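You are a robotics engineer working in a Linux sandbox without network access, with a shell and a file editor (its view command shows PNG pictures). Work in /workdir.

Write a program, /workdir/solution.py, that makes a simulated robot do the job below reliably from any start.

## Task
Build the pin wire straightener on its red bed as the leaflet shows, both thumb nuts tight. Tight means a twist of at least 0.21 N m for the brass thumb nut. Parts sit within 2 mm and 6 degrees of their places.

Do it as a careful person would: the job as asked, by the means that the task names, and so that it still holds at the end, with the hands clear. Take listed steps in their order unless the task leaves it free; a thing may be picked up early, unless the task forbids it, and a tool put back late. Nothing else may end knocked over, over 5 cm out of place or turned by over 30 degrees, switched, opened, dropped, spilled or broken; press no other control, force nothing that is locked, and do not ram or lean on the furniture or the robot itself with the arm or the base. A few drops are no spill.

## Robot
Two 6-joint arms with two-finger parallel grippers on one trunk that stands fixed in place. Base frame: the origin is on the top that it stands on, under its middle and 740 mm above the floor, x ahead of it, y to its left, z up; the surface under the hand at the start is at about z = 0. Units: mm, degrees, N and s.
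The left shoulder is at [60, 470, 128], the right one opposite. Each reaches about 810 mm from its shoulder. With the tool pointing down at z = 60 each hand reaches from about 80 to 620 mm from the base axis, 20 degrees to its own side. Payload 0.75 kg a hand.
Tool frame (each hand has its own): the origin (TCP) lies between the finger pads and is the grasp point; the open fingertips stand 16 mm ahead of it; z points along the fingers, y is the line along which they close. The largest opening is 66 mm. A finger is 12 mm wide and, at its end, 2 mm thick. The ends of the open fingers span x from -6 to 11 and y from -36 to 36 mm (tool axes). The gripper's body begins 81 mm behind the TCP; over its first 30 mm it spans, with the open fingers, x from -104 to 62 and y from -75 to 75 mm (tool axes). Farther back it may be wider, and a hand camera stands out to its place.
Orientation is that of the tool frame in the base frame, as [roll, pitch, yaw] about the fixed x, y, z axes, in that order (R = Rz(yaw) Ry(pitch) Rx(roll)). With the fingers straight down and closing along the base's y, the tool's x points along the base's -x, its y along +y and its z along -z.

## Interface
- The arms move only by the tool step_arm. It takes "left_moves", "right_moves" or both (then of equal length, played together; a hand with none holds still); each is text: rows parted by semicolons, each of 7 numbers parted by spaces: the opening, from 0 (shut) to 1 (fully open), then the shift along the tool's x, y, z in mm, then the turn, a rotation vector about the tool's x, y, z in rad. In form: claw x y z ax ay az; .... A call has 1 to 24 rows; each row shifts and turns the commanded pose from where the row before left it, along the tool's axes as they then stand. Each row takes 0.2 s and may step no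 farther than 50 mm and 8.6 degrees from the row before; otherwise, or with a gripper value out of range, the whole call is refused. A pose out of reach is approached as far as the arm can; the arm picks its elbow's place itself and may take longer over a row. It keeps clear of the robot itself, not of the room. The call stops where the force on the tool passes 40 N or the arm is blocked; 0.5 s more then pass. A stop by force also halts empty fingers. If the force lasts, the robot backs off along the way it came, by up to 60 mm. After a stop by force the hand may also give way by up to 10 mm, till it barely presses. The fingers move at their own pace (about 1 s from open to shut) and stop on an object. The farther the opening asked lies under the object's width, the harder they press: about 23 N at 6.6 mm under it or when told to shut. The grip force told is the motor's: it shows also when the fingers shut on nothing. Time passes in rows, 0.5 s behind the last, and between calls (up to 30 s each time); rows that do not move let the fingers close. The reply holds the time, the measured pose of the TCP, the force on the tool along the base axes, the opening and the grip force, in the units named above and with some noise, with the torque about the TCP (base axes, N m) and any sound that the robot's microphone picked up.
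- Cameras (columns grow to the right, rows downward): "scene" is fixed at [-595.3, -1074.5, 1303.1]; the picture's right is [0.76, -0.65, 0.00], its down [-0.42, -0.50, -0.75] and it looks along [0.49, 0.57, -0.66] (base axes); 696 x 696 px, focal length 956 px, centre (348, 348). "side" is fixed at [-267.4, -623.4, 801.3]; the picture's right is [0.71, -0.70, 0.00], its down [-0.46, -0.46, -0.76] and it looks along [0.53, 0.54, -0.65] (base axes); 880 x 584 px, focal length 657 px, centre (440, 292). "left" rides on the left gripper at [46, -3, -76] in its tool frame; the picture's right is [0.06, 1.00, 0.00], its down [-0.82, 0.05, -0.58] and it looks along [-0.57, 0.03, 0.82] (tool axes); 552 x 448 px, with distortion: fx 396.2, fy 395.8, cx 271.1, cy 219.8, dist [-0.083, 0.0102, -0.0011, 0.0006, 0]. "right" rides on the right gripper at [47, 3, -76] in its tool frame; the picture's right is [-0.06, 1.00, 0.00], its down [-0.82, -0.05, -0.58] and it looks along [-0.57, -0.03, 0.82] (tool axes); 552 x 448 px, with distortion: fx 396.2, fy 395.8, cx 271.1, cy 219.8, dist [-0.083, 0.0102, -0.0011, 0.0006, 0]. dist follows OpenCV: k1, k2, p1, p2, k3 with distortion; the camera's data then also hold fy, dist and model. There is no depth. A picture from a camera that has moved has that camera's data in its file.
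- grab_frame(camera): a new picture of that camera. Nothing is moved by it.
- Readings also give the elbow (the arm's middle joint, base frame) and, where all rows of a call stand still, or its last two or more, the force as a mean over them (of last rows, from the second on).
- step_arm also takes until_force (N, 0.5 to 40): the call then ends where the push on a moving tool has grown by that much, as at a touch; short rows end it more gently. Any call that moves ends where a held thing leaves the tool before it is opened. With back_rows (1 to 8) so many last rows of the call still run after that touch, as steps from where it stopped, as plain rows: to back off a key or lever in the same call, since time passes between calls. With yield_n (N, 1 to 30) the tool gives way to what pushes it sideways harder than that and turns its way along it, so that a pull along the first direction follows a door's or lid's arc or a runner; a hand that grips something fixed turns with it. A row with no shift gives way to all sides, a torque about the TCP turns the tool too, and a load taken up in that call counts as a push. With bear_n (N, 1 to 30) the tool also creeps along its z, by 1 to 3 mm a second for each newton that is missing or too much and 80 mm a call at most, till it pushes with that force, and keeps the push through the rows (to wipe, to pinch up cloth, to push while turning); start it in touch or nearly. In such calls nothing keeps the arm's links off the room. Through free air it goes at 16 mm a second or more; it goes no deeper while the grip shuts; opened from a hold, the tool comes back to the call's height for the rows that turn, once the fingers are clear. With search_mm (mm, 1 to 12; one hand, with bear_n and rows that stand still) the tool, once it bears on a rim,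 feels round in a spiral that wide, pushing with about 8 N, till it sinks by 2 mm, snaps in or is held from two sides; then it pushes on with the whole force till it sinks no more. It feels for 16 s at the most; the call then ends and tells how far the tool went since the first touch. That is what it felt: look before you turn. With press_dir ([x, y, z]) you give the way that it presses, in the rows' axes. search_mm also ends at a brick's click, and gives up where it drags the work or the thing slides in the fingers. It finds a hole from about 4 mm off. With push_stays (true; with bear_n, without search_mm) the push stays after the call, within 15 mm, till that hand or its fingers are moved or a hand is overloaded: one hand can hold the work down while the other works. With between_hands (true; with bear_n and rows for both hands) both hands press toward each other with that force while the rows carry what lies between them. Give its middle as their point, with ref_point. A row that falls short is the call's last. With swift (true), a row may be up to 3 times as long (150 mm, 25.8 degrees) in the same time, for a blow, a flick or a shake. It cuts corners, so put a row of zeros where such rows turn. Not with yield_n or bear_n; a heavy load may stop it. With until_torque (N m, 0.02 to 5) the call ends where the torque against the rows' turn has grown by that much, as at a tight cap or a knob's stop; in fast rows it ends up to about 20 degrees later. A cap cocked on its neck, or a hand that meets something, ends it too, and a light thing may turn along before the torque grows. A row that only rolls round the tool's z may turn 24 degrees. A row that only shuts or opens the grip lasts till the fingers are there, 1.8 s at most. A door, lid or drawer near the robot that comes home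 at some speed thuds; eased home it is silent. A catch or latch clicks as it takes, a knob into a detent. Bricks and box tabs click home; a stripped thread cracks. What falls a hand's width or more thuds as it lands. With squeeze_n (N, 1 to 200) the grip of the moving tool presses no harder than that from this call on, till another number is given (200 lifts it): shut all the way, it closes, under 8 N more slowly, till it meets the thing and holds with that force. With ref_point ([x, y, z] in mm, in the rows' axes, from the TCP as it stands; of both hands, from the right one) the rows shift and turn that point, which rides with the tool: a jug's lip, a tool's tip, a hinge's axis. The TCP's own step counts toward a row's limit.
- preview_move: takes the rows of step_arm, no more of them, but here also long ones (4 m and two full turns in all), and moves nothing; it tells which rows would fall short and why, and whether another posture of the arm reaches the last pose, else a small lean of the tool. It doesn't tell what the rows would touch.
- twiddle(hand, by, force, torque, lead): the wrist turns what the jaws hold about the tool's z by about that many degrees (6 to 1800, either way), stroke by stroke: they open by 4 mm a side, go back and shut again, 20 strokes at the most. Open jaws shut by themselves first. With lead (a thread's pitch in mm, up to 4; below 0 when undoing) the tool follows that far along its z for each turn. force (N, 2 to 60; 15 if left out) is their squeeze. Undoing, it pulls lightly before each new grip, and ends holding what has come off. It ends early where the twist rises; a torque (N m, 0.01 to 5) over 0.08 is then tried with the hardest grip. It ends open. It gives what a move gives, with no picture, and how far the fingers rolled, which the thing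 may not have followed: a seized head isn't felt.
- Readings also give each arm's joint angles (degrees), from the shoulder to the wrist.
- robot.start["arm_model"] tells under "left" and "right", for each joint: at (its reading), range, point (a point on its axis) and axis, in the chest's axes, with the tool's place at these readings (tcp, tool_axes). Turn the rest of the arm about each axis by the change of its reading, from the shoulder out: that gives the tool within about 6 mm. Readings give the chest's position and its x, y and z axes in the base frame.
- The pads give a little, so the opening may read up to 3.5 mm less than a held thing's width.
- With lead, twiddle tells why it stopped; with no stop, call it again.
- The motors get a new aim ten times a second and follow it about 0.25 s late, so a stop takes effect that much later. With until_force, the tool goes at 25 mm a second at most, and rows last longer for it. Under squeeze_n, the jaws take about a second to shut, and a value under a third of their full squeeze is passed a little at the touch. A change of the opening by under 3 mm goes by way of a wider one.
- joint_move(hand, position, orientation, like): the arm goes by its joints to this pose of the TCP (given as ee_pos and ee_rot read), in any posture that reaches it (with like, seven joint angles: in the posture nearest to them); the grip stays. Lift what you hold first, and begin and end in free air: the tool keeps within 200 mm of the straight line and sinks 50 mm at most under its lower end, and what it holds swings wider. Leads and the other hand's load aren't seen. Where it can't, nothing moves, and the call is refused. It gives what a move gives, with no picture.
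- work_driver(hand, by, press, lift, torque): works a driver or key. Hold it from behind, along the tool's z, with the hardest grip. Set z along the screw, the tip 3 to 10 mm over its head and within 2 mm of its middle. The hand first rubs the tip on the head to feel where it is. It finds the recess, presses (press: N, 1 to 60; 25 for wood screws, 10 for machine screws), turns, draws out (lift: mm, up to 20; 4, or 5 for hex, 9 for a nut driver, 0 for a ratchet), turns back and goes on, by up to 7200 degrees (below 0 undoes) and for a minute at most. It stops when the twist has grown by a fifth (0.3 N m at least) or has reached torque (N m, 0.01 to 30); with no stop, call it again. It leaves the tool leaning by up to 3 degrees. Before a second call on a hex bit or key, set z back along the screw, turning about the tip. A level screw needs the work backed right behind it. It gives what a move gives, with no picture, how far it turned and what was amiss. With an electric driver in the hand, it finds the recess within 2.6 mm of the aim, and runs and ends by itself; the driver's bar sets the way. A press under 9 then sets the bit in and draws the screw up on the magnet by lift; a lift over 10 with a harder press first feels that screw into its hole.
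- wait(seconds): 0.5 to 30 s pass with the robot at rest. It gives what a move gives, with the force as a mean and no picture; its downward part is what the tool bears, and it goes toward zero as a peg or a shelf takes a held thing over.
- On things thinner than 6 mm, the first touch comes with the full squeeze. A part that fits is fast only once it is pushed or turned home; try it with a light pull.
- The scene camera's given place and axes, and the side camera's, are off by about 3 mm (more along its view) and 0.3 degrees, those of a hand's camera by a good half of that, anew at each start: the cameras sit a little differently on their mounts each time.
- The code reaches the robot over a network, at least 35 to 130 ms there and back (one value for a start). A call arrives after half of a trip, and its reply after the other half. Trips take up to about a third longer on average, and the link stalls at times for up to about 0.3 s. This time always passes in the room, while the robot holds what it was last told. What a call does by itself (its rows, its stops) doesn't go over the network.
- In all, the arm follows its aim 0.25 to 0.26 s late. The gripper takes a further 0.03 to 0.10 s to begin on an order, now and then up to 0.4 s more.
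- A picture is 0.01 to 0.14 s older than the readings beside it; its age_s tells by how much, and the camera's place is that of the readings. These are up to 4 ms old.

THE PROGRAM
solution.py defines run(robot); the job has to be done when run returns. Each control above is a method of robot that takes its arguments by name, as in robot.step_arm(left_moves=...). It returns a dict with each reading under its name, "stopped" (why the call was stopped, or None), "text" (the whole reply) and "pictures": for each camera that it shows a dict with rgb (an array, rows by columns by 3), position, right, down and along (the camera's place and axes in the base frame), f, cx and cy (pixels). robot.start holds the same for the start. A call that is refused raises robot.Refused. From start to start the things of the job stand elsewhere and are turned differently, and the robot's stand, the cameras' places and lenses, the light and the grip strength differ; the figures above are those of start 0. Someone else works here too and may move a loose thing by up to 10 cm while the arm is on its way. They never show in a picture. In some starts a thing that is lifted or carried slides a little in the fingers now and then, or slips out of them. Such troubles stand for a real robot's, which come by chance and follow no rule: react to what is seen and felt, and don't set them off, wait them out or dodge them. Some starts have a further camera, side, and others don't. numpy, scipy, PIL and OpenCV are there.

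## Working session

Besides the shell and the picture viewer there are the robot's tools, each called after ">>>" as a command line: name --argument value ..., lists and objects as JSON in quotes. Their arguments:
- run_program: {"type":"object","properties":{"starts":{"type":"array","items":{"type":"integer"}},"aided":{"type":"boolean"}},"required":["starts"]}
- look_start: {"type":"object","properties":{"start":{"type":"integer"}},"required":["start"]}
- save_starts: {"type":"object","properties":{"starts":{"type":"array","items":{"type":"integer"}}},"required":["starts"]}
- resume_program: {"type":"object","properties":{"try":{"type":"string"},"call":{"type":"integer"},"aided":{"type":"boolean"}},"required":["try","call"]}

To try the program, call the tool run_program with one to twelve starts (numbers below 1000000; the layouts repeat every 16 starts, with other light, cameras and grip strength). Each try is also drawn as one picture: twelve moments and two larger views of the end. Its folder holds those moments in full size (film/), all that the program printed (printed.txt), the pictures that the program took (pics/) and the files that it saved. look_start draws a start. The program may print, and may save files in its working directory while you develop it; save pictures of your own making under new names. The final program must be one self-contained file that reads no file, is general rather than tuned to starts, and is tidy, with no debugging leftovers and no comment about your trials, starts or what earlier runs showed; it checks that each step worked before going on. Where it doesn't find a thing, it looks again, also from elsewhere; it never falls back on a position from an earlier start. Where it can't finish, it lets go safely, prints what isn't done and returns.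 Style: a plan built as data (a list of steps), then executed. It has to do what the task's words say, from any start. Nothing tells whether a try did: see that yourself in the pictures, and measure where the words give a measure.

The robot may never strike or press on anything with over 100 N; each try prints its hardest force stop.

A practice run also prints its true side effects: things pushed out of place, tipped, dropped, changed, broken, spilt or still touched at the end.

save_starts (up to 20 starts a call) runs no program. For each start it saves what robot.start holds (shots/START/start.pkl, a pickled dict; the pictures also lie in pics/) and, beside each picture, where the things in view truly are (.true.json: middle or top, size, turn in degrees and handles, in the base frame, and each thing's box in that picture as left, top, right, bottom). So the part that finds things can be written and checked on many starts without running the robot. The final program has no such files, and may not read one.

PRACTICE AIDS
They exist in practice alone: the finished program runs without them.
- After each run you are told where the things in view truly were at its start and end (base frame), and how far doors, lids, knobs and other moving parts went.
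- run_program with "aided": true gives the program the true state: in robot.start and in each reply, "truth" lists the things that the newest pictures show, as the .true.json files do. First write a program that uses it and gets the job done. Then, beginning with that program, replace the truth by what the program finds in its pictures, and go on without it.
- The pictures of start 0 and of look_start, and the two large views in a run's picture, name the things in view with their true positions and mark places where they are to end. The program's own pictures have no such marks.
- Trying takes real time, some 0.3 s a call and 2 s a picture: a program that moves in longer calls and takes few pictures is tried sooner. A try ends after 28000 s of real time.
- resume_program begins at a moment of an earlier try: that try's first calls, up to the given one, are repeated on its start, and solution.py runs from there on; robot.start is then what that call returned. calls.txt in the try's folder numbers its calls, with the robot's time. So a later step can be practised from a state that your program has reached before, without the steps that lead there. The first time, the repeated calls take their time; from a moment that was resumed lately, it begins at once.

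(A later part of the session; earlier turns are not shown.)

View /workdir/v/a.png

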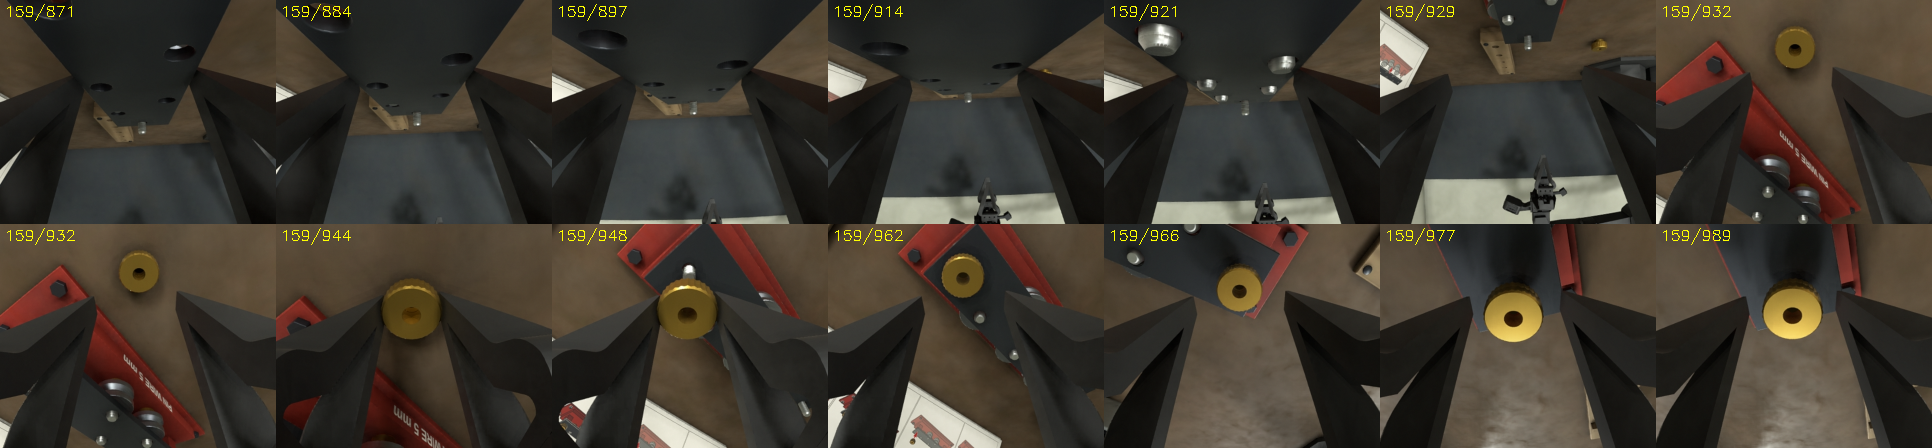

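```bash
cd /workdir && sed -n 1,330p src/60_build.py
```

```text
# ---------------------------------------------------------------------------------------
# Taking a part and putting it in its place
# ---------------------------------------------------------------------------------------

@dataclass(frozen=True)
class Step:
    """One thing to do to one part on the bed."""
    verb: str
    kind: Kind
    seat: tuple  # the part's place in the bed's frame
    entry: float  # height of its underside where it first meets the hole, axle, stud or thread
    floor: float  # height of its underside at the end

    def __str__(self):
        return f"{self.verb} the {self.kind.name} at ({self.seat[0]:g}, {self.seat[1]:g}) on the bed"

    @property
    def rise(self):
        """How far above its place the part begins to go down."""
        return self.entry - self.floor + HOVER

    @property
    def caught(self):
        """The height under which the part can only drop into its place."""
        return self.floor + 2.5 if self.kind in (PLATE, NUT) else self.entry - 6


def guide(held, seat, aside=(0, 0)):
    """A function that gives, for each height of a held part's underside, the tool's pose that has it over a seat."""
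    return lambda underside: (shift(UP * (underside + held.kind.height - seat[2, 3])) @ seat
                              @ shift([*aside, 0]) @ inverse(held.pose))


ATTEMPTS = 8
TOUCH = 5.0  # N by which the push grows when the tool is held up
FREE_PUSH = 3.0  # the most that it reads in free air
# Where to aim beside the believed place when a part doesn't go in: ahead and sideways of the hand.
ASIDES = [(0, 0), (0, 0), (1.2, 0), (-1.2, 0), (0, 1.2), (0, -1.2), (1.3, 1.3), (-1.3, -1.3), (1.3, -1.3), (-1.3, 1.3)]
WRIST_SWING, NUT_OPENING = 155.0, NUT.width + 16
# The twist to go for, and the least that leaves 0.21 N m after the wrist's friction.
TIGHT, TIGHT_ENOUGH = 0.36, 0.29


class Fitter(Scout):
    """Carries out the steps."""

    def __init__(self, robot):
        super().__init__(robot)
        self.shunned = []  # tool poses from which the present step has gone wrong
        self.trail = []  # places where its part has been

    def goal(self, step, underside=None):
        """The pose of a step's part with its underside at a height; by default, in its place."""
        underside = step.floor if underside is None else underside
        return self.bench.bed @ shift([*step.seat, underside + step.kind.height])

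    # Fine moves.  `tool_at` gives the tool's pose for each height of a point on it.

    def centre(self, arm, tool_at, point, height, tolerance, tries, limit):
        """Steer a point of the tool over its place while it sinks to a height, unless it is held up."""
        for _ in range(tries):
            now = apply(arm.pose, point)
            miss = norm((apply(tool_at(now[2]), point) - now)[:2])
            LOG("   centre", miss, now[2] - height, arm.push)
            if (miss < tolerance and abs(now[2] - height) < 2) or arm.push > limit:
                break
            lower = max(height - 0.5, now[2] - 2 - (now[2] - height) / 3)
            if arm.steer(tool_at(height if now[2] < height - 1.5 else lower))["stopped"]:
                break

    def sink(self, arm, tool_at, point, height, stride, limit):
        """Lower a point of the tool step by step, until it is at a height or is held up; gives where it ends."""
        now, owed = apply(arm.pose, point)[2], 0.0
        while now > height + 0.7 and arm.push < limit and owed < 20 and not arm.reply["stopped"]:
            wanted = max(now - min(stride, 1.5 + (now - height) / 3), height - 1)
            arm.steer(tool_at(wanted))
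            now = apply(arm.pose, point)[2]
            owed = max(0.0, owed + now - wanted)
            LOG("   sink", apply(arm.pose, point) - apply(tool_at(height), point), arm.reply[arm.hand + "_contact_force"])
        return now

    # Taking

    def sight(self, part, view):
        """Correct a part's place from a close view; gives whether it is there."""
        if part.lying:
            to_middle = shift(-UP * part.kind.barrel / 2)
            middles = part.pose @ to_middle @ shift(np.mgrid[0:1, -12:13:1.5, -6:7:3].reshape(3, -1).T)
            middle, support = fit_silhouette([view], part.kind, middles, [0, 1.5, 1.5, 3, 0])
            pose = middle @ inverse(to_middle)
            pose[:2, 3] = (part.place + view.across_ray(part.place, pose[:3, 3] - part.place))[:2]
        elif part.kind is AXLE:
            top = find_axle_top(view, part.place, 8)
            pose, support = (part.pose, 0) if top is None else (shift(top - part.place) @ part.pose, 1)
        else:
            self.note_rings(view, part.place, 110)
            kinds = (NUT, UPTURNED_NUT) if part.kind.name == NUT.name else (part.kind,)
            fits = [(*find_face(view, kind, part.pose, 14), kind) for kind in kinds]
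            pose, support, part.kind = max(fits, key=lambda fit: fit[1])
        LOG("  sight", part.kind.name, part.place, pose[:3, 3], support)
        if support > 0.55:
            part.pose = pose
        return support > 0.55

    def take(self, part, stance):
        arm, kind, opening = stance.arm, part.kind, pick_opening(part, stance.held)
        self.trail.append(part.place)
        arm.opening = opening
        self.travel(arm, stance.tool(part.pose) @ shift(-UP * LOOK_BACK))
        view = arm.look()
        found = self.sight(part, view)
        keep_view("look_" + kind.name, view, part=part.pose)
        grasp = stance.tool(part.pose)
        depth = apply(grasp, TIP)[2]
        self.shunned.append(grasp)
        if not found:
            self.bench.parts.remove(part)
            raise Trouble(f"the {kind.name} is not where it was")
        if part.kind is not kind:
            raise Trouble(f"what was taken for a {kind.name} lies otherwise or is something else")
        beside = [solid for solid in self.bench.solids(without=part) if solid.top > depth]
        if (not arm.reaches(grasp, -3)
                or clearance(arm, arm.joints_for(grasp)[None], hand_points(opening), beside, 1) < -SLACK - 1.5):
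            raise Trouble(f"there is no room to take the {kind.name} that way")

        def tool_at(height):
            return grasp @ shift(UP * (height - depth) / grasp[2, 2])

        above = part.place[2] + (12 if part.tumbled else 4)
        arm.move(tool_at(above + 14), 12)
        self.centre(arm, tool_at, TIP, above, 1.5, 7, min(arm.push, FREE_PUSH) + TOUCH)
        down = self.sink(arm, tool_at, TIP, depth, 6, min(arm.push, FREE_PUSH) + TOUCH) < depth + 3
        arm.ease(4)
        if down:
            arm.set_opening(0)
            arm.rest(2)
        LOG("  grip", down, arm.width, arm.reply[arm.hand + "_finger_force"], (inverse(grasp) @ arm.pose)[:3, 3])
        held = self.find_grip(arm, part, stance) if abs(arm.width - span(kind, stance.held) + 1) < 3.5 else None
        if held is None or norm((held - stance.held)[:2, 3]) > 6:
            keep_view("miss_" + kind.name, arm.look(), part=part.pose)
            arm.ease(0)
            arm.set_opening(opening)
            arm.retreat(grasp @ shift(-UP * LOOK_BACK))
            if part.tumbled:
                self.bench.parts.remove(part)
            raise Trouble(f"the fingers did not close well on the {kind.name}")
        self.bench.parts.remove(part)
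        self.shunned.pop()
        arm.held = Part(kind, held)
        if not self.on_studs(arm):
            arm.lift(LIFT)
        if arm.blocked:
            self.let_go(arm, LIFT)
            raise Trouble(f"the {kind.name} does not come up")
        self.check_held(arm)

    def find_grip(self, arm, part, stance):
        """The pose in the tool's frame of a part just gripped.  The fingers have centred and squared it."""
        view, held = arm.look(), inverse(arm.pose) @ part.pose @ turn("z", stance.spin)
        if span(part.kind, held) > part.kind.width:
            return shift((held - stance.held)[:3, 3] * [0, 0, 1]) @ stance.held
        attitude = turn("y", np.degrees(np.arctan2(-held[0, 2], -held[2, 2])) - 180)
        held = shift(held[:3, 3] * [1, 0, 1]) @ attitude @ turn("z", 90 * round(yaw_of(inverse(attitude) @ held) / 90))
        if part.kind is not AXLE:
            seen, support = find_face(view, part.kind, view.tool @ held, 10)
            LOG("  in hand", (inverse(held) @ inverse(view.tool) @ seen)[:3, 3], support)
            if support > 0.55:
                held = inverse(view.tool) @ seen
        keep_view("shut_" + part.kind.name, view, held=held)
        return held

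    def still_holds(self, arm):
        """Whether the held part is still in the fingers.  If not they are opened, to let go of anything else."""
        part, here = arm.held, arm.pose[:3, 3]
        self.trail += list(np.linspace(self.trail[-1] if self.trail else here, here, 4))
        if arm.width < span(part.kind, part.pose) - 5:
            arm.held = None
            arm.set_opening(release_opening(part.kind, part.pose))
            LOG("  SLIP", part.kind.name, here)
        return arm.held is not None

    def check_held(self, arm):
        name = arm.held.kind.name
        if not self.still_holds(arm):
            raise Trouble(f"the {name} slipped out of the fingers")

    def fetch(self, step):
        """Take a part for a step, the nearest if it can be, by way of the table if need be; gives the arm."""
        kind, goal = step.kind, self.goal(step)[:3, 3]
        if self.missing([kind]):
            self.spots.clear()
            self.search([NUT, UPTURNED_NUT] if kind is NUT else [kind], 12, trail=self.trail)
        for part in self.bench.loose(UPTURNED_NUT) if kind is NUT else []:
            self.turn_over(part)
        # Parts that have fallen, or stand on top of something, are in the way of the others.
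        parts = sorted(self.bench.loose(kind),
                       key=lambda part: (not part.tumbled, -round(part.place[2] / 10), norm(part.place - goal)))
        for part in parts:
            cost, stances, spot = self.plan_fetch(part, step)
            if part.lying and kind is not NUT:
                part.swap_ends()
                other = self.plan_fetch(part, step)
                if other[0] < cost:
                    cost, stances, spot = other
                else:
                    part.swap_ends()
            LOG("STEP", step, part.place, cost, stances and (stances[0].arm.hand, int(np.degrees(np.arctan2(-stances[0].held[0, 2], -stances[0].held[2, 2]))), int(stances[0].spin), int(stances[1].spin)), None if spot is None else spot[:3, 3])
            if stances:
                self.take(part, stances[0])
                if spot is None:
                    return stances[0].arm
                self.set_down(stances[1], spot)
                return self.fetch(step)
        self.bench.parts = [part for part in self.bench.parts if part not in parts]
        raise Trouble(f"no hand can bring a {kind.name} to its place" if parts else f"no {kind.name} is to be seen")

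    def plan_fetch(self, part, step):
        """The cheapest start for a part: the cost, the stances, and the spot where it is first set down, if any."""
        goal, kind = self.goal(step), part.kind
        best, tried = (np.inf, None, None), 0
        if kind is AXLE or not part.tumbled:
            stances, cost = plan_transfer(self.arms, self.bench, part, goal, step.rise, self.shunned)
            best = cost, stances, None
        if best[0] < 70 or (kind is AXLE and not part.tumbled):
            return best
        for spot in free_spots(self.bench, kind, (goal[:3, 3] + part.place) / 2, lying=kind is AXLE)[:40]:
            onward = plan_transfer(self.arms, self.bench, Part(kind, spot), goal, step.rise)[1]
            if onward < 45:
                stances, cost = plan_transfer(self.arms, self.bench, part, spot, LIFT, self.shunned)
                if cost + onward < best[0]:
                    best = cost + onward, stances, spot
                tried += 1
                if tried >= (12 if best[2] is None else 4):
                    break
        return best

    def turn_over(self, part):
        """Set an upturned nut on its rim, take it anew from the side of its head, and set it on its collar."""
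        stance, place, yaw = plan_turn(self.arms, self.bench, part, self.shunned)
        LOG("TURN", part.place, stance.arm.hand, stance.cost, place, yaw)
        arm, pad = stance.arm, TIP - UP * 5.5
        self.take(part, stance)
        head = apply(arm.held.pose, -UP * (NUT.height - HEAD_HEIGHT / 2))
        self.lay(arm, tool_pose(place, yaw, SWING[-1], head) @ arm.held.pose)
        nut, place = Part(NUT, arm.pose @ arm.held.pose), at_height(apply(arm.pose, head), place[2])
        nut.swap_ends()
        self.let_go(arm, 0)
        # The open fingers stay on both sides of the rim, so that it can't roll away.
        arm.follow(arm.joints_for(tool_pose(place + UP * 3, yaw, SWING[::-1], pad)), 10)
        self.centre(arm, lambda z: tool_pose(at_height(place, z), yaw, SWING[0], pad), pad, place[2], 1.5, 6,
                    arm.push + TOUCH)
        arm.set_opening(0)
        arm.rest(2)
        arm.held = Part(NUT, inverse(arm.pose) @ nut.pose)
        keep_view("rim", arm.look(), held=arm.held.pose)
        arm.lift(LIFT)
        self.check_held(arm)
        self.clear_hands()

    # Putting

    def measure_grip(self, arm):
        """See how a ring or the plate now sits in the fingers."""
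        part, view = arm.held, arm.look()
        believed = view.tool @ part.pose
        seen, support = find_face(view, part.kind, believed, 10)
        change = inverse(believed) @ seen
        LOG("  hover", change[:3, 3], np.degrees(Rotation.from_matrix(change[:3, :3]).as_rotvec()), support)
        keep_view("hover_" + part.kind.name, view, held=part.pose, bed=self.bench.bed)
        if support > 0.55:
            part.pose = part.pose @ change

    def measure_foot(self, arm, tool_at, step, limit):
        """See where a held axle's foot is, by holding it in front of the dark hole."""
        part, hole, height = arm.held, self.goal(step, step.entry - AXLE.height)[:3, 3], 14
        camera = apply(tool_at(step.entry + height), arm.mount[:3, 3]) - hole
        for ahead in (0, 3.5, -3.5, 7, -7):
            share = (height + 1.5) / (camera[2] - height) - (4.9 + ahead) / norm(camera[:2])
            aside = shift(at_height(camera * share, 0))
            self.centre(arm, lambda z: aside @ tool_at(z), part.foot, step.entry + height, 1.5, 5, limit)
            view = arm.look()
            keep_view("hover_axle", view, held=part.pose, bed=self.bench.bed)
            foot = apply(view.tool, part.foot)
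            seen = find_axle_foot(view, foot, hole)
            if seen is not None:
                miss, ray = seen - foot, view.pose[:3, 3] - foot
                if ray[2] < 0.55 * norm(ray):
                    # Seen from the side, a foot that seems out of line is rather at another height.
                    miss = view.across_ray(foot, miss)
                part.pose = shift(miss @ view.tool[:3, :3] * [1, 0, 1]) @ part.pose
                return

    def lower_part(self, arm, step, seat):
        """Lower an axle or a ring into its place, aiming anew where it is held up; gives whether it went in."""
        part, limit = arm.held, arm.push + TOUCH
        for aside in ASIDES:
            self.check_held(arm)
            unmeasured = part.pose
            if part.kind is AXLE:
                self.measure_foot(arm, guide(part, seat), step, limit)
            else:
                self.measure_grip(arm)
            tool_at = guide(part, seat, aside)
            self.centre(arm, tool_at, part.foot, step.entry + 3, 0.6, 12, limit)
            height = self.sink(arm, tool_at, part.foot, step.entry - 4.5, 2, limit)
            if height < step.entry - 3:
                height = self.sink(arm, tool_at, part.foot, step.floor, 5, limit)
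                if height > step.floor + 2:
                    height = self.sink(arm, tool_at, part.foot, step.floor, 2, limit + TOUCH)
            self.check_held(arm)
            if height < step.caught:
                return True
            LOG("  STALL", height - step.entry)
            keep_view("stall_" + part.kind.name, arm.look(), held=part.pose, bed=self.bench.bed)
            if height > step.entry + 1.8:
                # Touching early means that the part has slid down in the fingers, which looked like a shift.
                part.pose = unmeasured @ shift(UP * (step.entry - height))
            arm.ease()
            arm.retreat(tool_at(step.entry + 16))
        return False

    def on_studs(self, arm):
        """Whether an arm holds the plate where a stud may be through it."""
        offset = apply(inverse(self.bench.bed) @ arm.pose, arm.held.foot)
        return arm.held.kind is PLATE and norm(offset[:2]) < 8 and offset[2] < STUD_TOP + 3

    def lower_plate(self, arm, step, seat):
        """Work the plate down over the studs and then the axles; gives whether it went on.

        Drawn back it would hook on a stud, so where it is held up it is only levelled and shifted a little.
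```

```bash
cd /workdir && sed -n 330,549p src/60_build.py; cat src/70_run.py; cat build.sh mk.sh
```

```text
        Drawn back it would hook on a stud, so where it is held up it is only levelled and shifted a little.
        """
        part, free, asides, held_up = arm.held, min(arm.push, 0), itertools.cycle(ASIDES), True
        for _ in range(2 * len(ASIDES)):
            self.check_held(arm)
            self.measure_grip(arm)
            ends = apply(arm.pose @ part.pose, at_height(STUDS, -PLATE.height))[:, 2]
            top, tool_at = min(ends.max(), step.entry + 1), guide(part, seat)
            LOG("  ends", ends)
            if held_up or np.ptp(ends) > 4:
                tool_at = guide(part, seat, next(asides))
                self.centre(arm, tool_at, part.foot, top + 2, 0.6, 12 if top > step.entry else 4, free + TOUCH)
            stage = step.entry - 6 if top > step.entry - 2.5 else step.floor
            height = self.sink(arm, tool_at, part.foot, stage, 2 if stage > step.floor else 4, free + 2.5 * TOUCH)
            if height < step.caught + 2:
                self.check_held(arm)
                return True
            held_up = height > stage + 2 or top < step.entry + 1 and stage > step.floor
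            if held_up:
                LOG("  STALL", height - step.entry)
                arm.ease(free + 2)
        return False

    def insert(self, arm, step):
        """Bring the held part over its place and lower it as far as it goes."""
        kind, goal = step.kind, self.goal(step)
        stance = best_stance(arm, arm.held.pose, Part(kind, goal), self.bench.solids(), step.rise, self.shunned)
        if not np.isfinite(stance.cost):
            raise Trouble(f"the {kind.name} can't be put in its place as it is held")
        seat = goal @ turn("z", stance.spin)
        if not self.on_studs(arm):
            self.travel(arm, guide(arm.held, seat)(step.entry + HOVER))
        if not (self.lower_plate if kind is PLATE else self.lower_part)(arm, step, seat):
            self.shunned.append(arm.pose)
            raise Trouble(f"the {kind.name} does not go into its place")

    def let_go(self, arm, rise):
        part, arm.held = arm.held, None
        arm.ease()
        arm.set_opening(release_opening(part.kind, part.pose))
        if rise:
            arm.lift(rise)

    def lay(self, arm, pose):
        """Lower the held part until it rests on the table at a pose."""
        part, level = arm.held, pose[2, 3]

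        def tool_at(height):
            return shift(UP * (height - level)) @ pose @ inverse(part.pose)

        self.travel(arm, tool_at(level + LIFT))
        self.check_held(arm)
        limit = arm.push + TOUCH
        self.sink(arm, tool_at, part.place, level + 6, 8, limit)
        self.sink(arm, tool_at, part.place, level - 8, 2.5, limit)
        self.check_held(arm)

    def set_down(self, stance, spot):
        self.lay(stance.arm, spot @ turn("z", stance.spin))
        self.bench.parts.append(Part(stance.arm.held.kind, spot))
        self.let_go(stance.arm, LIFT)

    def clear_hands(self):
        """Set whatever a hand still holds down on the table.  A plate that is on the studs stays there."""
        for arm in self.arms:
            if arm.held and self.on_studs(arm):
                self.let_go(arm, LIFT)
            if arm.held and self.still_holds(arm):
                kind, solids = arm.held.kind, self.bench.solids()
                spots = free_spots(self.bench, kind, arm.pose[:3, 3], lying=span(kind, arm.held.pose) > kind.width)[:12]
                stances = [best_stance(arm, arm.held.pose, Part(kind, spot), solids, LIFT) for spot in spots]
                if not any(np.isfinite(stance.cost) for stance in stances):
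                    raise Trouble(f"there is no room to set the {kind.name} down")
                self.set_down(*min(zip(stances, spots), key=lambda option: option[0].cost))

    def shows_in_place(self, view, step):
        goal = self.goal(step)
        if step.kind is AXLE:
            top = find_axle_top(view, goal[:3, 3], 5)
            LOG("  check", None if top is None else top - goal[:3, 3])
            return top is not None and norm(top - goal[:3, 3]) < 3
        seen, support = fit_face(view, step.kind, goal)
        LOG("  check", (seen - goal)[:3, 3], support)
        return support > 0.35 and norm((seen - goal)[:3, 3]) < 2 and has_colour_of(step.kind, view, seen)

    def confirm(self, step):
        """Enter a step's part as built if it shows in its place, from where the nearer hand is or from elsewhere."""
        part = Part(step.kind, self.goal(step), built=True)
        arm = min(self.arms, key=lambda arm: norm(arm.pose[:3, 3] - part.place))
        views = [arm.look()]
        keep_view("done_" + step.kind.name, views[0], part=part.pose, bed=self.bench.bed)
        self.bench.parts.append(part)
        for turned in (25, -25, None):
            if views[-1] and self.shows_in_place(views[-1], step):
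                return True
            views.append(turned and self.look_at(arm, part.place, turned, 0, 190))
        self.bench.parts.remove(part)
        if step.kind is PLATE:
            self.note_resting_plate(filter(None, views))
        return False

    def put(self, step):
        # A part that left the fingers over its place may have fallen into it.
        was_there = any(norm((place - self.goal(step)[:3, 3])[:2]) < 40 for place in self.trail)
        if was_there and self.missing([step.kind]) and self.confirm(step):
            return
        arm = self.fetch(step)
        self.insert(arm, step)
        self.let_go(arm, step.rise + 15)
        if not self.confirm(step):
            raise Trouble(f"the {step.kind.name} does not show in its place")

    # The thumb nuts

    def nut_height(self, view, step, underside):
        """The height of the underside of a nut on its stud, as seen near a guess; the guess if it doesn't show."""
        guess = self.goal(step, underside)
        seen, support = find_face(view, NUT, guess, 8)
        ray, miss = seen[:3, 3] - view.pose[:3, 3], (guess - seen)[:2, 3]
        along = miss @ ray[:2] / (ray[:2] @ ray[:2])
        LOG("  nut", underside + along * ray[2], support, norm(miss - along * ray[:2]))
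        return underside + along * ray[2] if support > 0.55 and norm(miss - along * ray[:2]) < 2 else underside

    @staticmethod
    def has_strayed(arm, stud):
        """Whether fingers that slide round a nut have worked their way towards its side."""
        return norm((apply(arm.pose, UP * FINGER_TIP) - stud)[:2]) > 6

    def twist_home(self, arm, stud):
        """Turn a seated nut on in small steps until the twist is high or the fingers slide; gives the twist reached."""
        twists, most = [0.0, 0.0], 0.0
        while len(twists) < 24 and most < TIGHT and arm.q[5] < JOINT_HIGH[5] - 3 and not self.has_strayed(arm, stud):
            arm.roll(2, 1.1)
            twists.append(arm.twist)
            most = max(most, np.mean(twists[-3:]))
        LOG("   tighten", arm.q[5], np.array(twists[2:]), arm.reply[arm.hand + "_finger_force"])
        return most

    def tighten(self, step):
        """Turn a nut down its stud by strokes of the wrist, looking at its height after each, until it is tight."""
        stud, point, underside = self.goal(step)[:3, 3], UP * FINGER_TIP, step.entry
        arm = min(self.arms, key=lambda arm: norm((stud - arm.shoulder)[:2]) - 100 * self.in_the_way(arm)
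                  + 1000 * ~arm.reaches(tool_pose(stud + UP * 60, arm.heading_to(stud)), 20))

        def tool_at(tips):
            return tool_pose(at_height(stud, tips), arm.heading_to(stud) + WRIST_SWING, 0, point)

        arm.opening = NUT_OPENING
        self.travel(arm, tool_at(underside + NUT.height + 20))
        underside, twist, strayed = self.nut_height(arm.look(), step, underside), 0.0, False
        for _ in range(15):
            tips = underside + NUT.height - NUT.grip
            self.centre(arm, tool_at, point, tips, 1.0, 9, arm.push + TOUCH)
            arm.ease()
            arm.set_opening(0)
            arm.rest(2)
            if abs(arm.width - NUT.width + 1) > 3.5:
                arm.set_opening(NUT_OPENING)
                raise Trouble("the fingers did not close on the thumb nut")
            if underside > step.entry - 1:
                # A light push starts the thread.
                self.sink(arm, tool_at, point, tips - 4, 1.5, arm.push + 3)
            # A fast stroke rebounds from its stop, so a nut that is already tight enough only gets a last slow turn.
            start, last_turn = arm.q[5], twist > TIGHT_ENOUGH
            stopped = last_turn or strayed or arm.roll(WRIST_SWING - start, 20, until_torque=0.15)["stopped"]
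            LOG("  stroke", start, arm.q[5], bool(stopped), arm.twist, arm.reply[arm.hand + "_contact_force"], arm.width)
            underside = max(step.floor, underside - PITCH * (arm.q[5] - start) / 360)
            twist = self.twist_home(arm, stud) if stopped and underside < step.floor + 2 else 0.0
            strayed = self.has_strayed(arm, stud)
            arm.set_opening(NUT_OPENING)
            if strayed:
                LOG("  STRAYED", twist)
                arm.lift(NUT.height + 5)
            view = arm.look()
            keep_view("stroke", view, part=self.goal(step, underside))
            underside = self.nut_height(view, step, underside)
            if (last_turn or twist > TIGHT) and underside < step.floor + 1.5:
                self.bench.built(NUT)[-1].pose = self.goal(step)
                arm.lift(LIFT)
                return
            arm.roll(-WRIST_SWING - arm.q[5], 22)
        raise Trouble("the thumb nut does not come tight")

    def do(self, step):
        """Carry out a step; after a mishap, clear the hands and try again."""
        self.shunned, self.trail = [], []
        for _ in range(ATTEMPTS):
            try:
                self.clear_hands()
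                return getattr(self, step.verb)(step)
            except MISHAPS as trouble:
                LOG("TROUBLE", trouble if isinstance(trouble, Trouble) else traceback.format_exc())
                checkpoint(self, "trouble")
                mishap = trouble
        raise mishap

    def withdraw(self):
        """Leave the hands empty and clear of the work."""
        for _ in range(3):
            try:
                self.clear_hands()
                return self.park()
            except MISHAPS as trouble:
                mishap = trouble
        raise mishap


def make_plan():
    """The leaflet's steps in its order.  The middle rollers go first, while there is room for the fingers."""
    axle_top = HOLE_FLOOR + AXLE.height
    plan = [Step("put", AXLE, tuple(hole), BED_TOP, HOLE_FLOOR) for hole in HOLES]
    plan += [Step("put", SPACER, tuple(hole), axle_top, BED_TOP) for hole in HOLES]
    plan += [Step("put", ROLLER, tuple(hole), axle_top, BED_TOP + SPACER.height) for hole in HOLES[[2, 1, 3, 0, 4]]]
    plan += [Step("put", PLATE, (0, 0), STUD_TOP, POST_TOP)]
    for stud in STUDS:
        plan += [Step("put", NUT, tuple(stud), STUD_TOP, THREAD_START),
                 Step("tighten", NUT, tuple(stud), THREAD_START, POST_TOP + PLATE.height)]
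    return plan



def run(robot):
    """Find the kit, work through the plan, and leave the hands clear."""
    fitter, steps = Fitter(robot), make_plan()
    try:
        fitter.find_bed()
        fitter.survey()
        while steps:
            fitter.do(steps[0])
            steps.pop(0)
    except MISHAPS as trouble:
        print(f"Stopped because {trouble}. Not done: {'; '.join(map(str, steps))}.")
    try:
        fitter.withdraw()
    except MISHAPS as trouble:
        print(f"The hands are not clear of the work, because {trouble}.")
#!/bin/bash
cd /workdir; cat src/*.py "$@" > solution.py; python3 -m py_compile solution.py; cp solution.py sol.py
cd /workdir; cat src/*.py dev/harness.py > sol.py; python3 -m py_compile sol.py
```

```bash
cd /workdir && cat src/20_arm.py; sed -n 180,281p src/40_bench.py
```

```text
# ---------------------------------------------------------------------------------------
# An arm
# ---------------------------------------------------------------------------------------

FULL_OPENING = 66.0
CAMERA_PLACE = np.array([46.45, 2.8, -76.1])  # in the right tool's frame; the left one mirrors it
JOINT_LOW = np.array([-170, -88, 14, -85, 12, -168])
JOINT_HIGH = np.array([170, 78, 162, 85, 122, 168])
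# How far each joint rests from its aim after turning forward, and after turning back.
LAG_FORWARD = np.array([-0.15, -0.25, -0.55, -0.2, -0.25, -0.2])
LAG_BACK = np.array([0.15, 1.45, 0.6, 0.2, 0.25, 0.2])
STIFFNESS = 800.0  # N of push per radian that the aim lies under what the tool touches, as seen from the shoulder
# What calibration may find: joint offsets, camera shift and turn, base shift and tilt.
ERROR_SPREAD = np.array([1.0] * 3 + [3.0] * 3 + [1.5] * 3 + [0.15] * 3 + [5.0] * 3 + [0.4] * 2)


class Arm:
    """Kinematics, calibration and motion of one arm.

    Joint angles are those of the ideal linkage that gives the read pose.  The methods take and
    give true poses: the read ones corrected by the calibration in `errors`.
    """

    def __init__(self, robot, hand):
        self.robot, self.hand = robot, hand
        self.side = 1 if hand == "left" else -1
        model = robot.start["arm_model"][hand]
        points = np.array(model["point"])
        self.shoulder = points[1] + robot.start["chest position"]
        self.links = norm(np.diff([points[1], points[3], points[5], model["tcp"]], axis=0))
        self.errors = np.zeros(len(ERROR_SPREAD))
        self.tint = np.ones(3)
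        self.opening = FULL_OPENING
        self.held = None
        self.lag = (LAG_FORWARD + LAG_BACK) / 2
        self.reply = robot.start
        picture = robot.start["pictures"][hand]
        self.mount = inverse(self._reading()) @ camera_pose(picture)
        self.mount[:3, 3] = CAMERA_PLACE * [1, -self.side, 1]
        self.biases = [(camera_pose(picture) @ inverse(self.mount) - self._reading())[:3, 3]]
        self.q = self._solve(self._read_pose())

    # Kinematics

    def frames(self, q):
        """The ideal linkage's elbow, wrist and tool poses."""
        a, b, c, d, e, f = np.moveaxis(q, -1, 0)
        upper, fore, hand = (shift(UP * length) for length in self.links)
        elbow = shift(self.shoulder) @ turn("z", a) @ turn("y", b) @ upper
        wrist = elbow @ turn("y", c) @ fore
        return elbow, wrist, wrist @ turn("z", d) @ turn("y", e) @ turn("z", f) @ hand

    def _solve(self, pose):
        """The ideal linkage's joint angles, elbow up; NaN well beyond its reach."""
        upper, fore, hand = self.links
        x, y, z = np.moveaxis(apply(pose, -UP * hand) - self.shoulder, -1, 0)
        cosine = (x * x + y * y + z * z - upper ** 2 - fore ** 2) / (2 * upper * fore)
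        c = np.where(cosine < 1.02, np.arccos(np.clip(cosine, -1, 1)), np.nan)
        b = np.arctan2(np.hypot(x, y), z) - np.arctan2(fore * np.sin(c), upper + fore * np.cos(c))
        a, b, c = np.degrees([np.arctan2(y, x), b, c])
        w = turn("y", -b - c) @ turn("z", -a) @ pose
        wrist = np.degrees([np.arctan2(w[..., 1, 2], w[..., 0, 2]),
                            np.arctan2(np.hypot(w[..., 0, 2], w[..., 1, 2]), w[..., 2, 2]),
                            np.arctan2(w[..., 2, 1], -w[..., 2, 0])])
        return np.stack([a, b, c, *wrist], axis=-1)

    def _base(self, errors):
        return nudge(self.shoulder + errors[12:15], [*errors[15:], 0]) @ shift(-self.shoulder)

    def pose_at(self, q, errors=None):
        errors = self.errors if errors is None else errors
        return self._base(errors) @ self.frames(q + errors[:6])[2]

    def camera_in_tool(self, errors=None):
        errors = self.errors if errors is None else errors
        return shift(errors[6:9]) @ self.mount @ nudge([0, 0, 0], errors[9:12])

    def joints_for(self, pose):
        return self._solve(inverse(self._base(self.errors)) @ pose) - self.errors[:6]

    def reaches(self, pose, spare=0.0):
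        q = self.joints_for(pose)
        return np.all((q > JOINT_LOW + spare) & (q < JOINT_HIGH - spare), axis=-1)

    def heading_to(self, place):
        offset = np.asarray(place)[:2] - self.shoulder[:2]
        return np.degrees(np.arctan2(offset[1], offset[0]))

    # Readings

    def _reading(self):
        pose = shift(self.reply[self.hand + "_ee_pos"])
        pose[:3, :3] = Rotation.from_euler("xyz", self.reply[self.hand + "_ee_rot"], degrees=True).as_matrix()
        return pose

    def _read_pose(self):
        return shift(np.mean(self.biases, axis=0)) @ self._reading()

    @property
    def pose(self):
        return self.pose_at(self.q)

    @property
    def width(self):
        return self.reply[self.hand + "_grip_width"]

    @property
    def push(self):
        """The upward force on the tool, which the joints' friction hardly blurs."""
        return self.reply[self.hand + "_contact_force"][2]

    @property
    def twist(self):
        """The torque that holds the tool back from turning clockwise, in N m."""
        return self.reply[self.hand + "_ft_torque"][2]

    @property
    def blocked(self):
        """Whether the last move ended at the force limit."""
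        return "force" in (self.reply["stopped"] or "")

    def _take_reply(self, reply, aims):
        """Note the readings, and where in its play each joint now rests."""
        self.reply = reply
        before, self.q = self.q, self._solve(self._read_pose())
        steps = np.diff(np.vstack([before - self.lag, aims]), axis=0)
        expected, travel = self.lag, 0
        for step in steps:
            last, expected = expected, np.clip(expected - step, LAG_FORWARD, LAG_BACK)
            travel = travel + np.abs(step + expected - last)
        moved, asked = self.q - before, steps.sum(axis=0)
        lag = np.clip(self.q - aims[-1], LAG_FORWARD, LAG_BACK)
        lag = np.where((moved > 0.2) & (asked > 0), LAG_FORWARD, lag)
        lag = np.where((moved < -0.2) & (asked < 0), LAG_BACK, lag)
        self.lag = np.where((travel > 2) & (not reply["stopped"]), expected, lag)
        TRACE(self, before, aims[-1])

    def look(self):
        """A picture taken at rest."""
        self.rest()
        picture = self.robot.grab_frame(camera=self.hand)["pictures"][self.hand]
        return View(picture, self, self._solve(camera_pose(picture) @ inverse(self.mount)), self.width)

    def learn_bias(self, view):
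        """The position reading has a constant bias that the camera's data do not have."""
        self.biases.append(self.frames(view.q)[2][:3, 3] - self.reply[self.hand + "_ee_pos"])

    # Motion

    def _rows(self, aims):
        poses = self.frames(np.vstack([self.q - self.lag, aims]))[2]
        steps = inverse(poses[:-1]) @ poses[1:]
        turns = Rotation.from_matrix(steps[:, :3, :3]).as_rotvec()
        rows = np.column_stack([np.full(len(steps), self.opening / FULL_OPENING), steps[:, :3, 3], turns])
        return {self.hand + "_moves": ";".join(" ".join(f"{v:.5f}" for v in row) for row in rows)}

    def send(self, aims, **options):
        """Lead the aim through a list of joint angles."""
        aims = np.array(aims)
        if not np.isfinite(aims).all():
            raise Trouble("a pose is out of reach")
        for chunk in np.array_split(aims, -(-len(aims) // 24)):
            try:
                reply = self.robot.step_arm(**self._rows(chunk), **options)
            except self.robot.Refused as refusal:
                raise Trouble(f"a move was refused ({refusal})") from refusal
            self._take_reply(reply, chunk)
            if self.reply["stopped"]:
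                break
        return self.reply

    def rest(self, rows=1, **options):
        return self.send([self.q - self.lag] * rows, **options)

    def set_opening(self, opening, rows=1, **options):
        self.opening = float(np.clip(opening, 0, FULL_OPENING))
        return self.rest(rows, **options)

    def _aim_for(self, goal, heading):
        """The aim that brings the joints to `goal` when they arrive turning the way of `heading`."""
        edge = np.where(heading > 0, LAG_FORWARD, LAG_BACK)
        return goal - self.lag - (edge - self.lag) * np.clip(np.abs(heading) / 0.12, 0, 1)

    def follow(self, path, pace=40.0, **options):
        """Move along a dense path of joint angles that starts at the present ones, easing in and out."""
        poses = self.frames(path)[2]
        steps = inverse(poses[:-1]) @ poses[1:]
        effort = np.append(0, np.cumsum(np.maximum(norm(steps[:, :3, 3]) / pace, angle_of(steps) / 6.5) + 1e-9))
        count = int(np.ceil(effort[-1])) + (2 if effort[-1] > 0.5 else 0)
        speed = np.minimum(1, np.minimum(np.arange(1, count + 1), np.arange(count, 0, -1)) / 3)
        along = np.cumsum(speed) / speed.sum() * effort[-1]
        goals = np.column_stack([np.interp(along, effort, joint) for joint in path.T])
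        lead = self._aim_for(path[-1], path[-1] - path[int(0.7 * (len(path) - 1))]) - path[-1]
        blend = np.minimum(1, np.arange(1, count + 1) / min(count, 3))[:, None]
        return self.send(goals - self.lag * (1 - blend) + lead * blend, **options)

    def line_to(self, pose):
        """Joint angles along the straight line to a pose."""
        start, share = self.pose, np.linspace(0, 1, 12)[:, None]
        poses = shift(start[:3, 3] + share * (pose[:3, 3] - start[:3, 3]))
        spin = Rotation.from_matrix(pose[:3, :3] @ start[:3, :3].T).as_rotvec()
        poses[:, :3, :3] = Rotation.from_rotvec(share * spin).as_matrix() @ start[:3, :3]
        path = self.joints_for(poses)
        if not np.all(np.abs(np.diff(path, axis=0)) < 45):
            raise Trouble("a pose is out of reach")
        return path

    def move(self, pose, pace=20.0, **options):
        return self.follow(self.line_to(pose), pace, **options)

    def steer(self, pose):
        """One small step towards a pose that takes up most of the play of each joint that has to reverse."""
        step = inverse(self.pose) @ pose
        goal = self.q + (self.joints_for(pose) - self.q) / max(1, norm(step[:3, 3]) / 25, angle_of(step) / 4.5)
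        return self.send([0.6 * self._aim_for(goal, goal - self.q) + 0.4 * (goal - self.lag)])

    def ease(self, wanted=2.0):
        """Raise the aim by as much as makes the tool push harder than wanted."""
        if self.push > wanted + 2:
            rise = (self.push - wanted) * norm((self.pose[:3, 3] - self.shoulder)[:2]) / STIFFNESS
            self.send([self.joints_for(shift(UP * rise) @ self.pose) - self.lag])

    def retreat(self, pose):
        """Move to a pose, and make sure that the tool has risen that far unless it is blocked."""
        for _ in range(3):
            self.move(pose, 10)
            if self.blocked or self.pose[2, 3] > pose[2, 3] - 10:
                break

    def lift(self, rise):
        self.retreat(shift(UP * rise) @ self.pose)

    def roll(self, degrees, pace, **options):
        """Turn the last joint alone; clockwise from above is positive."""
        shares = np.linspace(0, 1, 1 + int(np.ceil(abs(degrees) / pace + 1e-6)))[1:, None]
        return self.send(self.q - self.lag + shares * [0, 0, 0, 0, 0, degrees], **options)


    def tool(self, pose):
        return pose @ turn("z", self.spin) @ inverse(self.held)


def best_stance(arm, held, part, solids, rise, shunned=()):
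    """The cheapest stance in which to leave a part at its pose coming from `rise` above, or with no rise to take it.

    Tool poses like the `shunned` ones cost more.
    """
    spins = np.zeros(1) if part.kind is PLATE else np.arange(0, 360, 7.5)
    tools = Stance(arm, held, spins).tool(part.pose)
    ways = [shift(UP * share * (rise or LIFT)) @ tools for share in (0, 0.5, 1)]
    if not rise:
        ways += [tools @ shift(-UP * LOOK_BACK * share) for share in (0.5, 1)]
    q = arm.joints_for(np.stack(ways, axis=1))
    room = np.minimum(q - JOINT_LOW, JOINT_HIGH - q).min(axis=1)
    costs = np.where(room.min(axis=1) > 0, 0.0, np.inf)
    if part.kind is PLATE:
        reach = norm((apply(tools, -UP * arm.links[2] / 2) - arm.shoulder)[:, :2])
        costs += np.where(reach < HEAVY_REACH, 0.1 * np.maximum(reach - 500, 0), np.inf)
    rows = np.flatnonzero(np.isfinite(costs))
    if len(rows):
        level = max(apply(tools[rows[0]], TIP)[2], part.place[2] - part.kind.height + 0.5)
        points = hand_points(release_opening(part.kind, held) if rise else pick_opening(part, held))
        gap = clearance(arm, q[rows].reshape(-1, 6), points, [solid for solid in solids if solid.top > level], 12)
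        body = apply(tools[rows], HAND_BODY)[..., 2].min(axis=1)
        gap = np.minimum(gap.reshape(len(rows), -1).min(axis=1), np.where(body > 0, body, -np.inf))
        if part.tumbled and not rise:
            lowest = apply(tools[rows], points)[..., 2].min(axis=1)
            gap = np.minimum(gap, 2 + np.minimum(lowest, clearance(arm, q[rows, 0], points, solids, 12)))
        costs[rows] += np.where(gap > -SLACK, 60 / (np.maximum(gap, 0) + 1) - 20 * np.minimum(gap, 0), np.inf)
        costs[rows] += 0.25 * np.maximum(25 - room[rows], 0).sum(axis=1) + 0.015 * np.abs(q[rows, 0, 5])
        # A nearly straight elbow makes fine moves shaky.
        costs[rows] += (0.012 if rise else 0.003) * np.maximum(70 - q[rows, 0, 2], 0) ** 2
        for other in shunned:
            costs[rows] += 25 * np.exp(-(angle_of(inverse(other) @ tools[rows]) / 30) ** 2)
    return Stance(arm, held, spins[costs.argmin()], costs.min())


def grips_for(part, goal):
    """The poses in the tool's frame that are worth trying for a part, each after its cost, the cheapest first."""
    leans, spins, by_ends = sorted(range(-45, 41, 5), key=abs), [0], []
    if part.kind is PLATE:
        # Leaning more, the fingers hold the plate by their corners alone and it tips.
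        leans, spins = (0, 5, -5, 10, -10, 15, 20), (90, -90)
    elif part.lying and goal[2, 2] > 0.9:
        # Taken at a slant, a part on its side is stood up by a quarter turn.
        leans = (-40, -45, -50, 55) if part.kind is AXLE else (-35, -40, 50, 55, 60)
    elif part.lying:
        # Where an axle has rolled against something, only its ends are free.
        leans = -70, 70, -90, 90
        by_ends = [(25, shift(TIP + [aside, -AXLE.height / 2, -3]) @ turn("x", 90)) for aside in (0, 5, -5)]
    return [(0.2 * abs(lean), held_pose(part, lean, spin)) for lean in leans for spin in spins] + by_ends


def plan_transfer(arms, bench, part, goal, rise, shunned=()):
    """The cheapest pair of stances in which one arm takes a part and leaves it at a goal, and its cost."""
    solids, best, least = bench.solids(without=part), None, np.inf
    for cost, held in grips_for(part, goal):
        if least < cost + 11:
            break
        for arm in arms:
            take = best_stance(arm, held, part, solids, 0, shunned)
            if cost + take.cost + 4 < least:
                leave = best_stance(arm, held, Part(part.kind, goal), solids, rise)
                if cost + take.cost + leave.cost < least:
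                    best, least = (take, leave), cost + take.cost + leave.cost
    return best, least


def free_spots(bench, kind, near, lying=False):
    """Poses in which a part could stand or lie on the table with room for a hand, the nearest to a place first."""
    places = at_height(np.mgrid[120:560:20, -600:600:20].reshape(2, -1).T, kind.width / 2 if lying else kind.height)
    places = places[bench.in_work_area(places, 100)]
    places = places[np.argsort(norm(places - near))]
    yaws = [0, 90, 180, 270] if lying else [0, -30, 30] if kind is PLATE else [0]
    spots = (shift(places)[:, None] @ turn("z", yaws) @ turn("y", -90 * lying)).reshape(-1, 4, 4)
    spine = np.linspace([0, -0.5, 0], [0, 0.5, 0], 7) * (kind.length - kind.width) + UP * (4 - kind.height)
    spine = np.vstack([spine, np.zeros(3)])
    solids = bench.solids() + [pillar(np.eye(4), x, y, 90, 145) for x, y, _ in bench.shoulders]
    room = np.min([solid.distance(apply(spots, spine)) for solid in solids], axis=(0, 2)) - kind.width / 2
    chosen = []
    for spot in spots[room > 30]:
        if all(norm((spot - other)[:3, 3]) > 50 or angle_of(inverse(other) @ spot) > 1 for other in chosen):
            chosen.append(spot)
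    return chosen


def plan_turn(arms, bench, part, shunned):
    """The stance in which to take an upturned nut, and a place and a heading with room to swing the hand over it."""
    solids, held = bench.solids(without=part), held_pose(part, SWING[0])
    points = hand_points(release_opening(NUT, held))
    stances = sorted((best_stance(arm, held, part, solids, 0, shunned) for arm in arms), key=lambda stance: stance.cost)
    for stance, spot in itertools.product(stances, free_spots(bench, NUT, part.place)[:30]):
        place, arm = at_height(spot[:3, 3], NUT.width / 2), stance.arm
        for yaw in arm.heading_to(place) + np.array([0, 30, -30, 60, -60, 90, -90]):
            poses = np.vstack([tool_pose(place + UP * rise, yaw, SWING, TIP) for rise in (0, LIFT)])
            if (stance.cost < 90 and arm.reaches(poses, 8).all()
                    and clearance(arm, arm.joints_for(poses), points, solids, 15).min() >= 15):
                return stance, place, yaw
    raise Trouble("there is no room to turn the thumb nut over")
```

```bash
cd /workdir && cat dev/harness.py; ls runs/027_start81 | head -20; ls runs | sed 's/_start.*//' | uniq -c | tr '\n' ' '; cat dev/load.py
```

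```text
# ---- dev harness
import pickle,time,os,traceback,sys
np.set_printoptions(precision=2,suppress=True,linewidth=190)
_out=None; _R=None
def LOG(*a):
    global _out
    if _out is None: _out=open('out.txt','w')
    print(f'[{_R.n} {_R.t:.0f}]' if _R else '',*[round(float(x),2) if isinstance(x,(float,np.floating)) else x for x in a],file=_out,flush=True)
class Proxy:
    def __init__(s,r,n=0): s.r=r; s.n=n; s.t=0; s.start=r.start; s.Refused=r.Refused; s.pics=0; s._tr=s.truth=None
    def __getattr__(s,k):
        f=getattr(s.r,k)
        def g(**kw):
            rep=f(**kw); s.n+=1; s.t=rep.get('time',s.t); s.truth=rep.get('truth') if rep.get('pictures') else getattr(s,'_tr',None); s._tr=s.truth
            if k not in('step_arm','grab_frame') or rep.get('stopped') or len(kw)>1: LOG('    >',k,{a:b for a,b in kw.items() if 'moves' not in a},'::',rep['text'].split('\n')[0][:300] if not rep.get('stopped') else rep['stopped'])
            for l in rep['text'].split('\n'):
                if any(w in l for w in('sound','heard','microphone','thud','click','crack')): LOG('    SOUND',l[:200],[k for k in rep if 'sound' in k or 'hear' in k])
            return rep
        return g
def keep(name,obj):
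    pickle.dump(obj,open(name+'.pkl','wb'))
def keep_view(tag,v,**extra):
    keep(f'view_{_R.n:04d}_{tag}',dict(picture=v.picture,hand=v.arm.hand,q=v.q,opening=v.opening,errors=v.arm.errors,mount=v.arm.mount,tint=v.arm.tint,shoulder=v.arm.shoulder,links=v.arm.links,truth=_R.truth,**extra))
def checkpoint(b,tag):
    rob=b.robot; b.robot=None
    for a in b.arms: a.robot=None
    views,si=b.views,b.sightings; b.views=[next(v for v in views if v.arm is a) for a in b.arms]; b.sightings=[]
    def cv(o):
        if isinstance(o,Kind): return ('K',o.name)
    class Pk(pickle.Pickler):
        def persistent_id(s,o): return ('K','up' if o is UPTURNED_NUT else o.name) if isinstance(o,Kind) else ('C',o.__name__) if isinstance(o,type) and o.__name__ in globals() and globals()[o.__name__] is o and o.__name__!='Rotation' else None
    Pk(open(f'ck_{_R.n:04d}_{tag}.pkl','wb')).dump(b); b.robot=rob; b.views,b.sightings=views,si
    for a in b.arms: a.robot=rob
def restore(path,robot=None):
    class Up(pickle.Unpickler):
        def persistent_load(s,i): return globals()[i[1].replace('Builder','Fitter')] if i[0]=='C' else UPTURNED_NUT if i[1]=='up' else next(k for k in(AXLE,PLATE)+RINGS if k.name==i[1])
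    b=Up(open(path,'rb')).load(); b.robot=robot
    for a in b.arms:
        a.robot=robot
        if not hasattr(a,'tint'): a.tint=np.array([1.22,1,.77])
    return b

_T=[]
def TRACE(a,before,aim):
    if _R: _T.append(dict(n=_R.n,t=_R.t,hand=a.hand,q0=before,aim=aim,q=a.q,lag=a.lag,F=a.reply[a.hand+'_contact_force'],M=a.reply[a.hand+'_ft_torque'],w=a.width,held=a.held and a.held.kind.name,j=a.reply[a.hand+'_joint angles']))
calls.txt
ck_0082_survey.pkl
ck_0103_trouble.pkl
ck_0169_step0.pkl
ck_0191_trouble.pkl
ck_0263_step1.pkl
ck_0375_step2.pkl
ck_0416_step3.pkl
ck_0436_trouble.pkl
ck_0519_step4.pkl
ck_0561_step5.pkl
ck_0601_step6.pkl
ck_0640_step7.pkl
ck_0677_step8.pkl
ck_0723_step9.pkl
ck_0764_step10.pkl
ck_0801_step11.pkl
ck_0838_step12.pkl
ck_0878_step13.pkl
ck_0917_step14.pkl
      1 002       3 003       1 004       4 005       4 006       2 007       2 008       6 009       1 010       8 011       1 013      12 014      12 015      12 016       1 017      12 018       4 019       4 020      12 021       3 022      12 023      10 024       8 025       8 026      10 027      12 028 """load(run, call): the Fitter of the checkpoint before a call; views(run, fitter, a, b): the hand views between two calls"""
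import sys,glob,json,pickle; sys.path.insert(0,'/workdir')
import sol; from sol import *
sol.LOG=lambda *a:None; sol.keep_view=lambda *a,**k:None
def load(run,call):
    ck=[p for p in sorted(glob.glob(f'/workdir/runs/{run}/ck_*.pkl')) if int(p.split('ck_')[1][:4])<=call][-1]
    return restore(ck)
def views(run,f,a,b):
    d=f'/workdir/runs/{run}'; calls=[int(l.split()[0]) for l in open(d+'/calls.txt') if 'grab_frame' in l]
    pics=sorted((p for p in glob.glob(d+'/pics/*.json') if '/000_' not in p and 'true' not in p),key=lambda p:int(p.split('/')[-1].split('_')[0]))
    out={}
    for c,p in zip(calls,pics):
        hand=p[:-5].split('_')[-1]
        if a<=c<=b and hand in('left','right'):
            pic=json.load(open(p)); pic['rgb']=cv2.imread(p[:-4]+'png')[...,::-1].copy(); arm=f.arms[hand=='right']
            out[c]=View(pic,arm,arm._solve(camera_pose(pic)@inverse(arm.mount)),66.)
    return out
def crop(v,p,r=60,size=200,text='',draw=None):
    px=v.project(np.array(p,float)); s=r*v.focal[0]/norm(np.array(p)-v.pose[:3,3]); k=size/(2*s)
    t=cv2.warpAffine(v.picture['rgb'][...,::-1],np.array([[k,0,size/2-k*px[0]],[0,k,size/2-k*px[1]]]),(size,size),flags=cv2.INTER_CUBIC)
    if draw is not None:
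        for q in (v.project(draw)-px)*k+size/2: cv2.circle(t,tuple(int(x) for x in q),1,(0,255,0),-1)
    cv2.putText(t,text,(3,13),0,.45,(0,255,255),1); return t
def sheet(tiles,cols=8,name='a'):
    tiles=list(tiles)
    while len(tiles)%cols: tiles.append(tiles[0]*0)
    cv2.imwrite(f'/workdir/v/{name}.png',np.vstack([np.hstack(tiles[i:i+cols]) for i in range(0,len(tiles),cols)]))
def best_views(run,a,b,p,n=4):
    f=load(run,a); V=views(run,f,a,b); p=np.array(p,float)
    sc={c:v.shows(v.pose[None],p[None])[0,0]*(1000-norm(p-v.pose[:3,3])) for c,v in V.items()}
    return f,V,sorted(c for c in sorted(sc,key=lambda c:-sc[c])[:n] if sc[c]>0)
```

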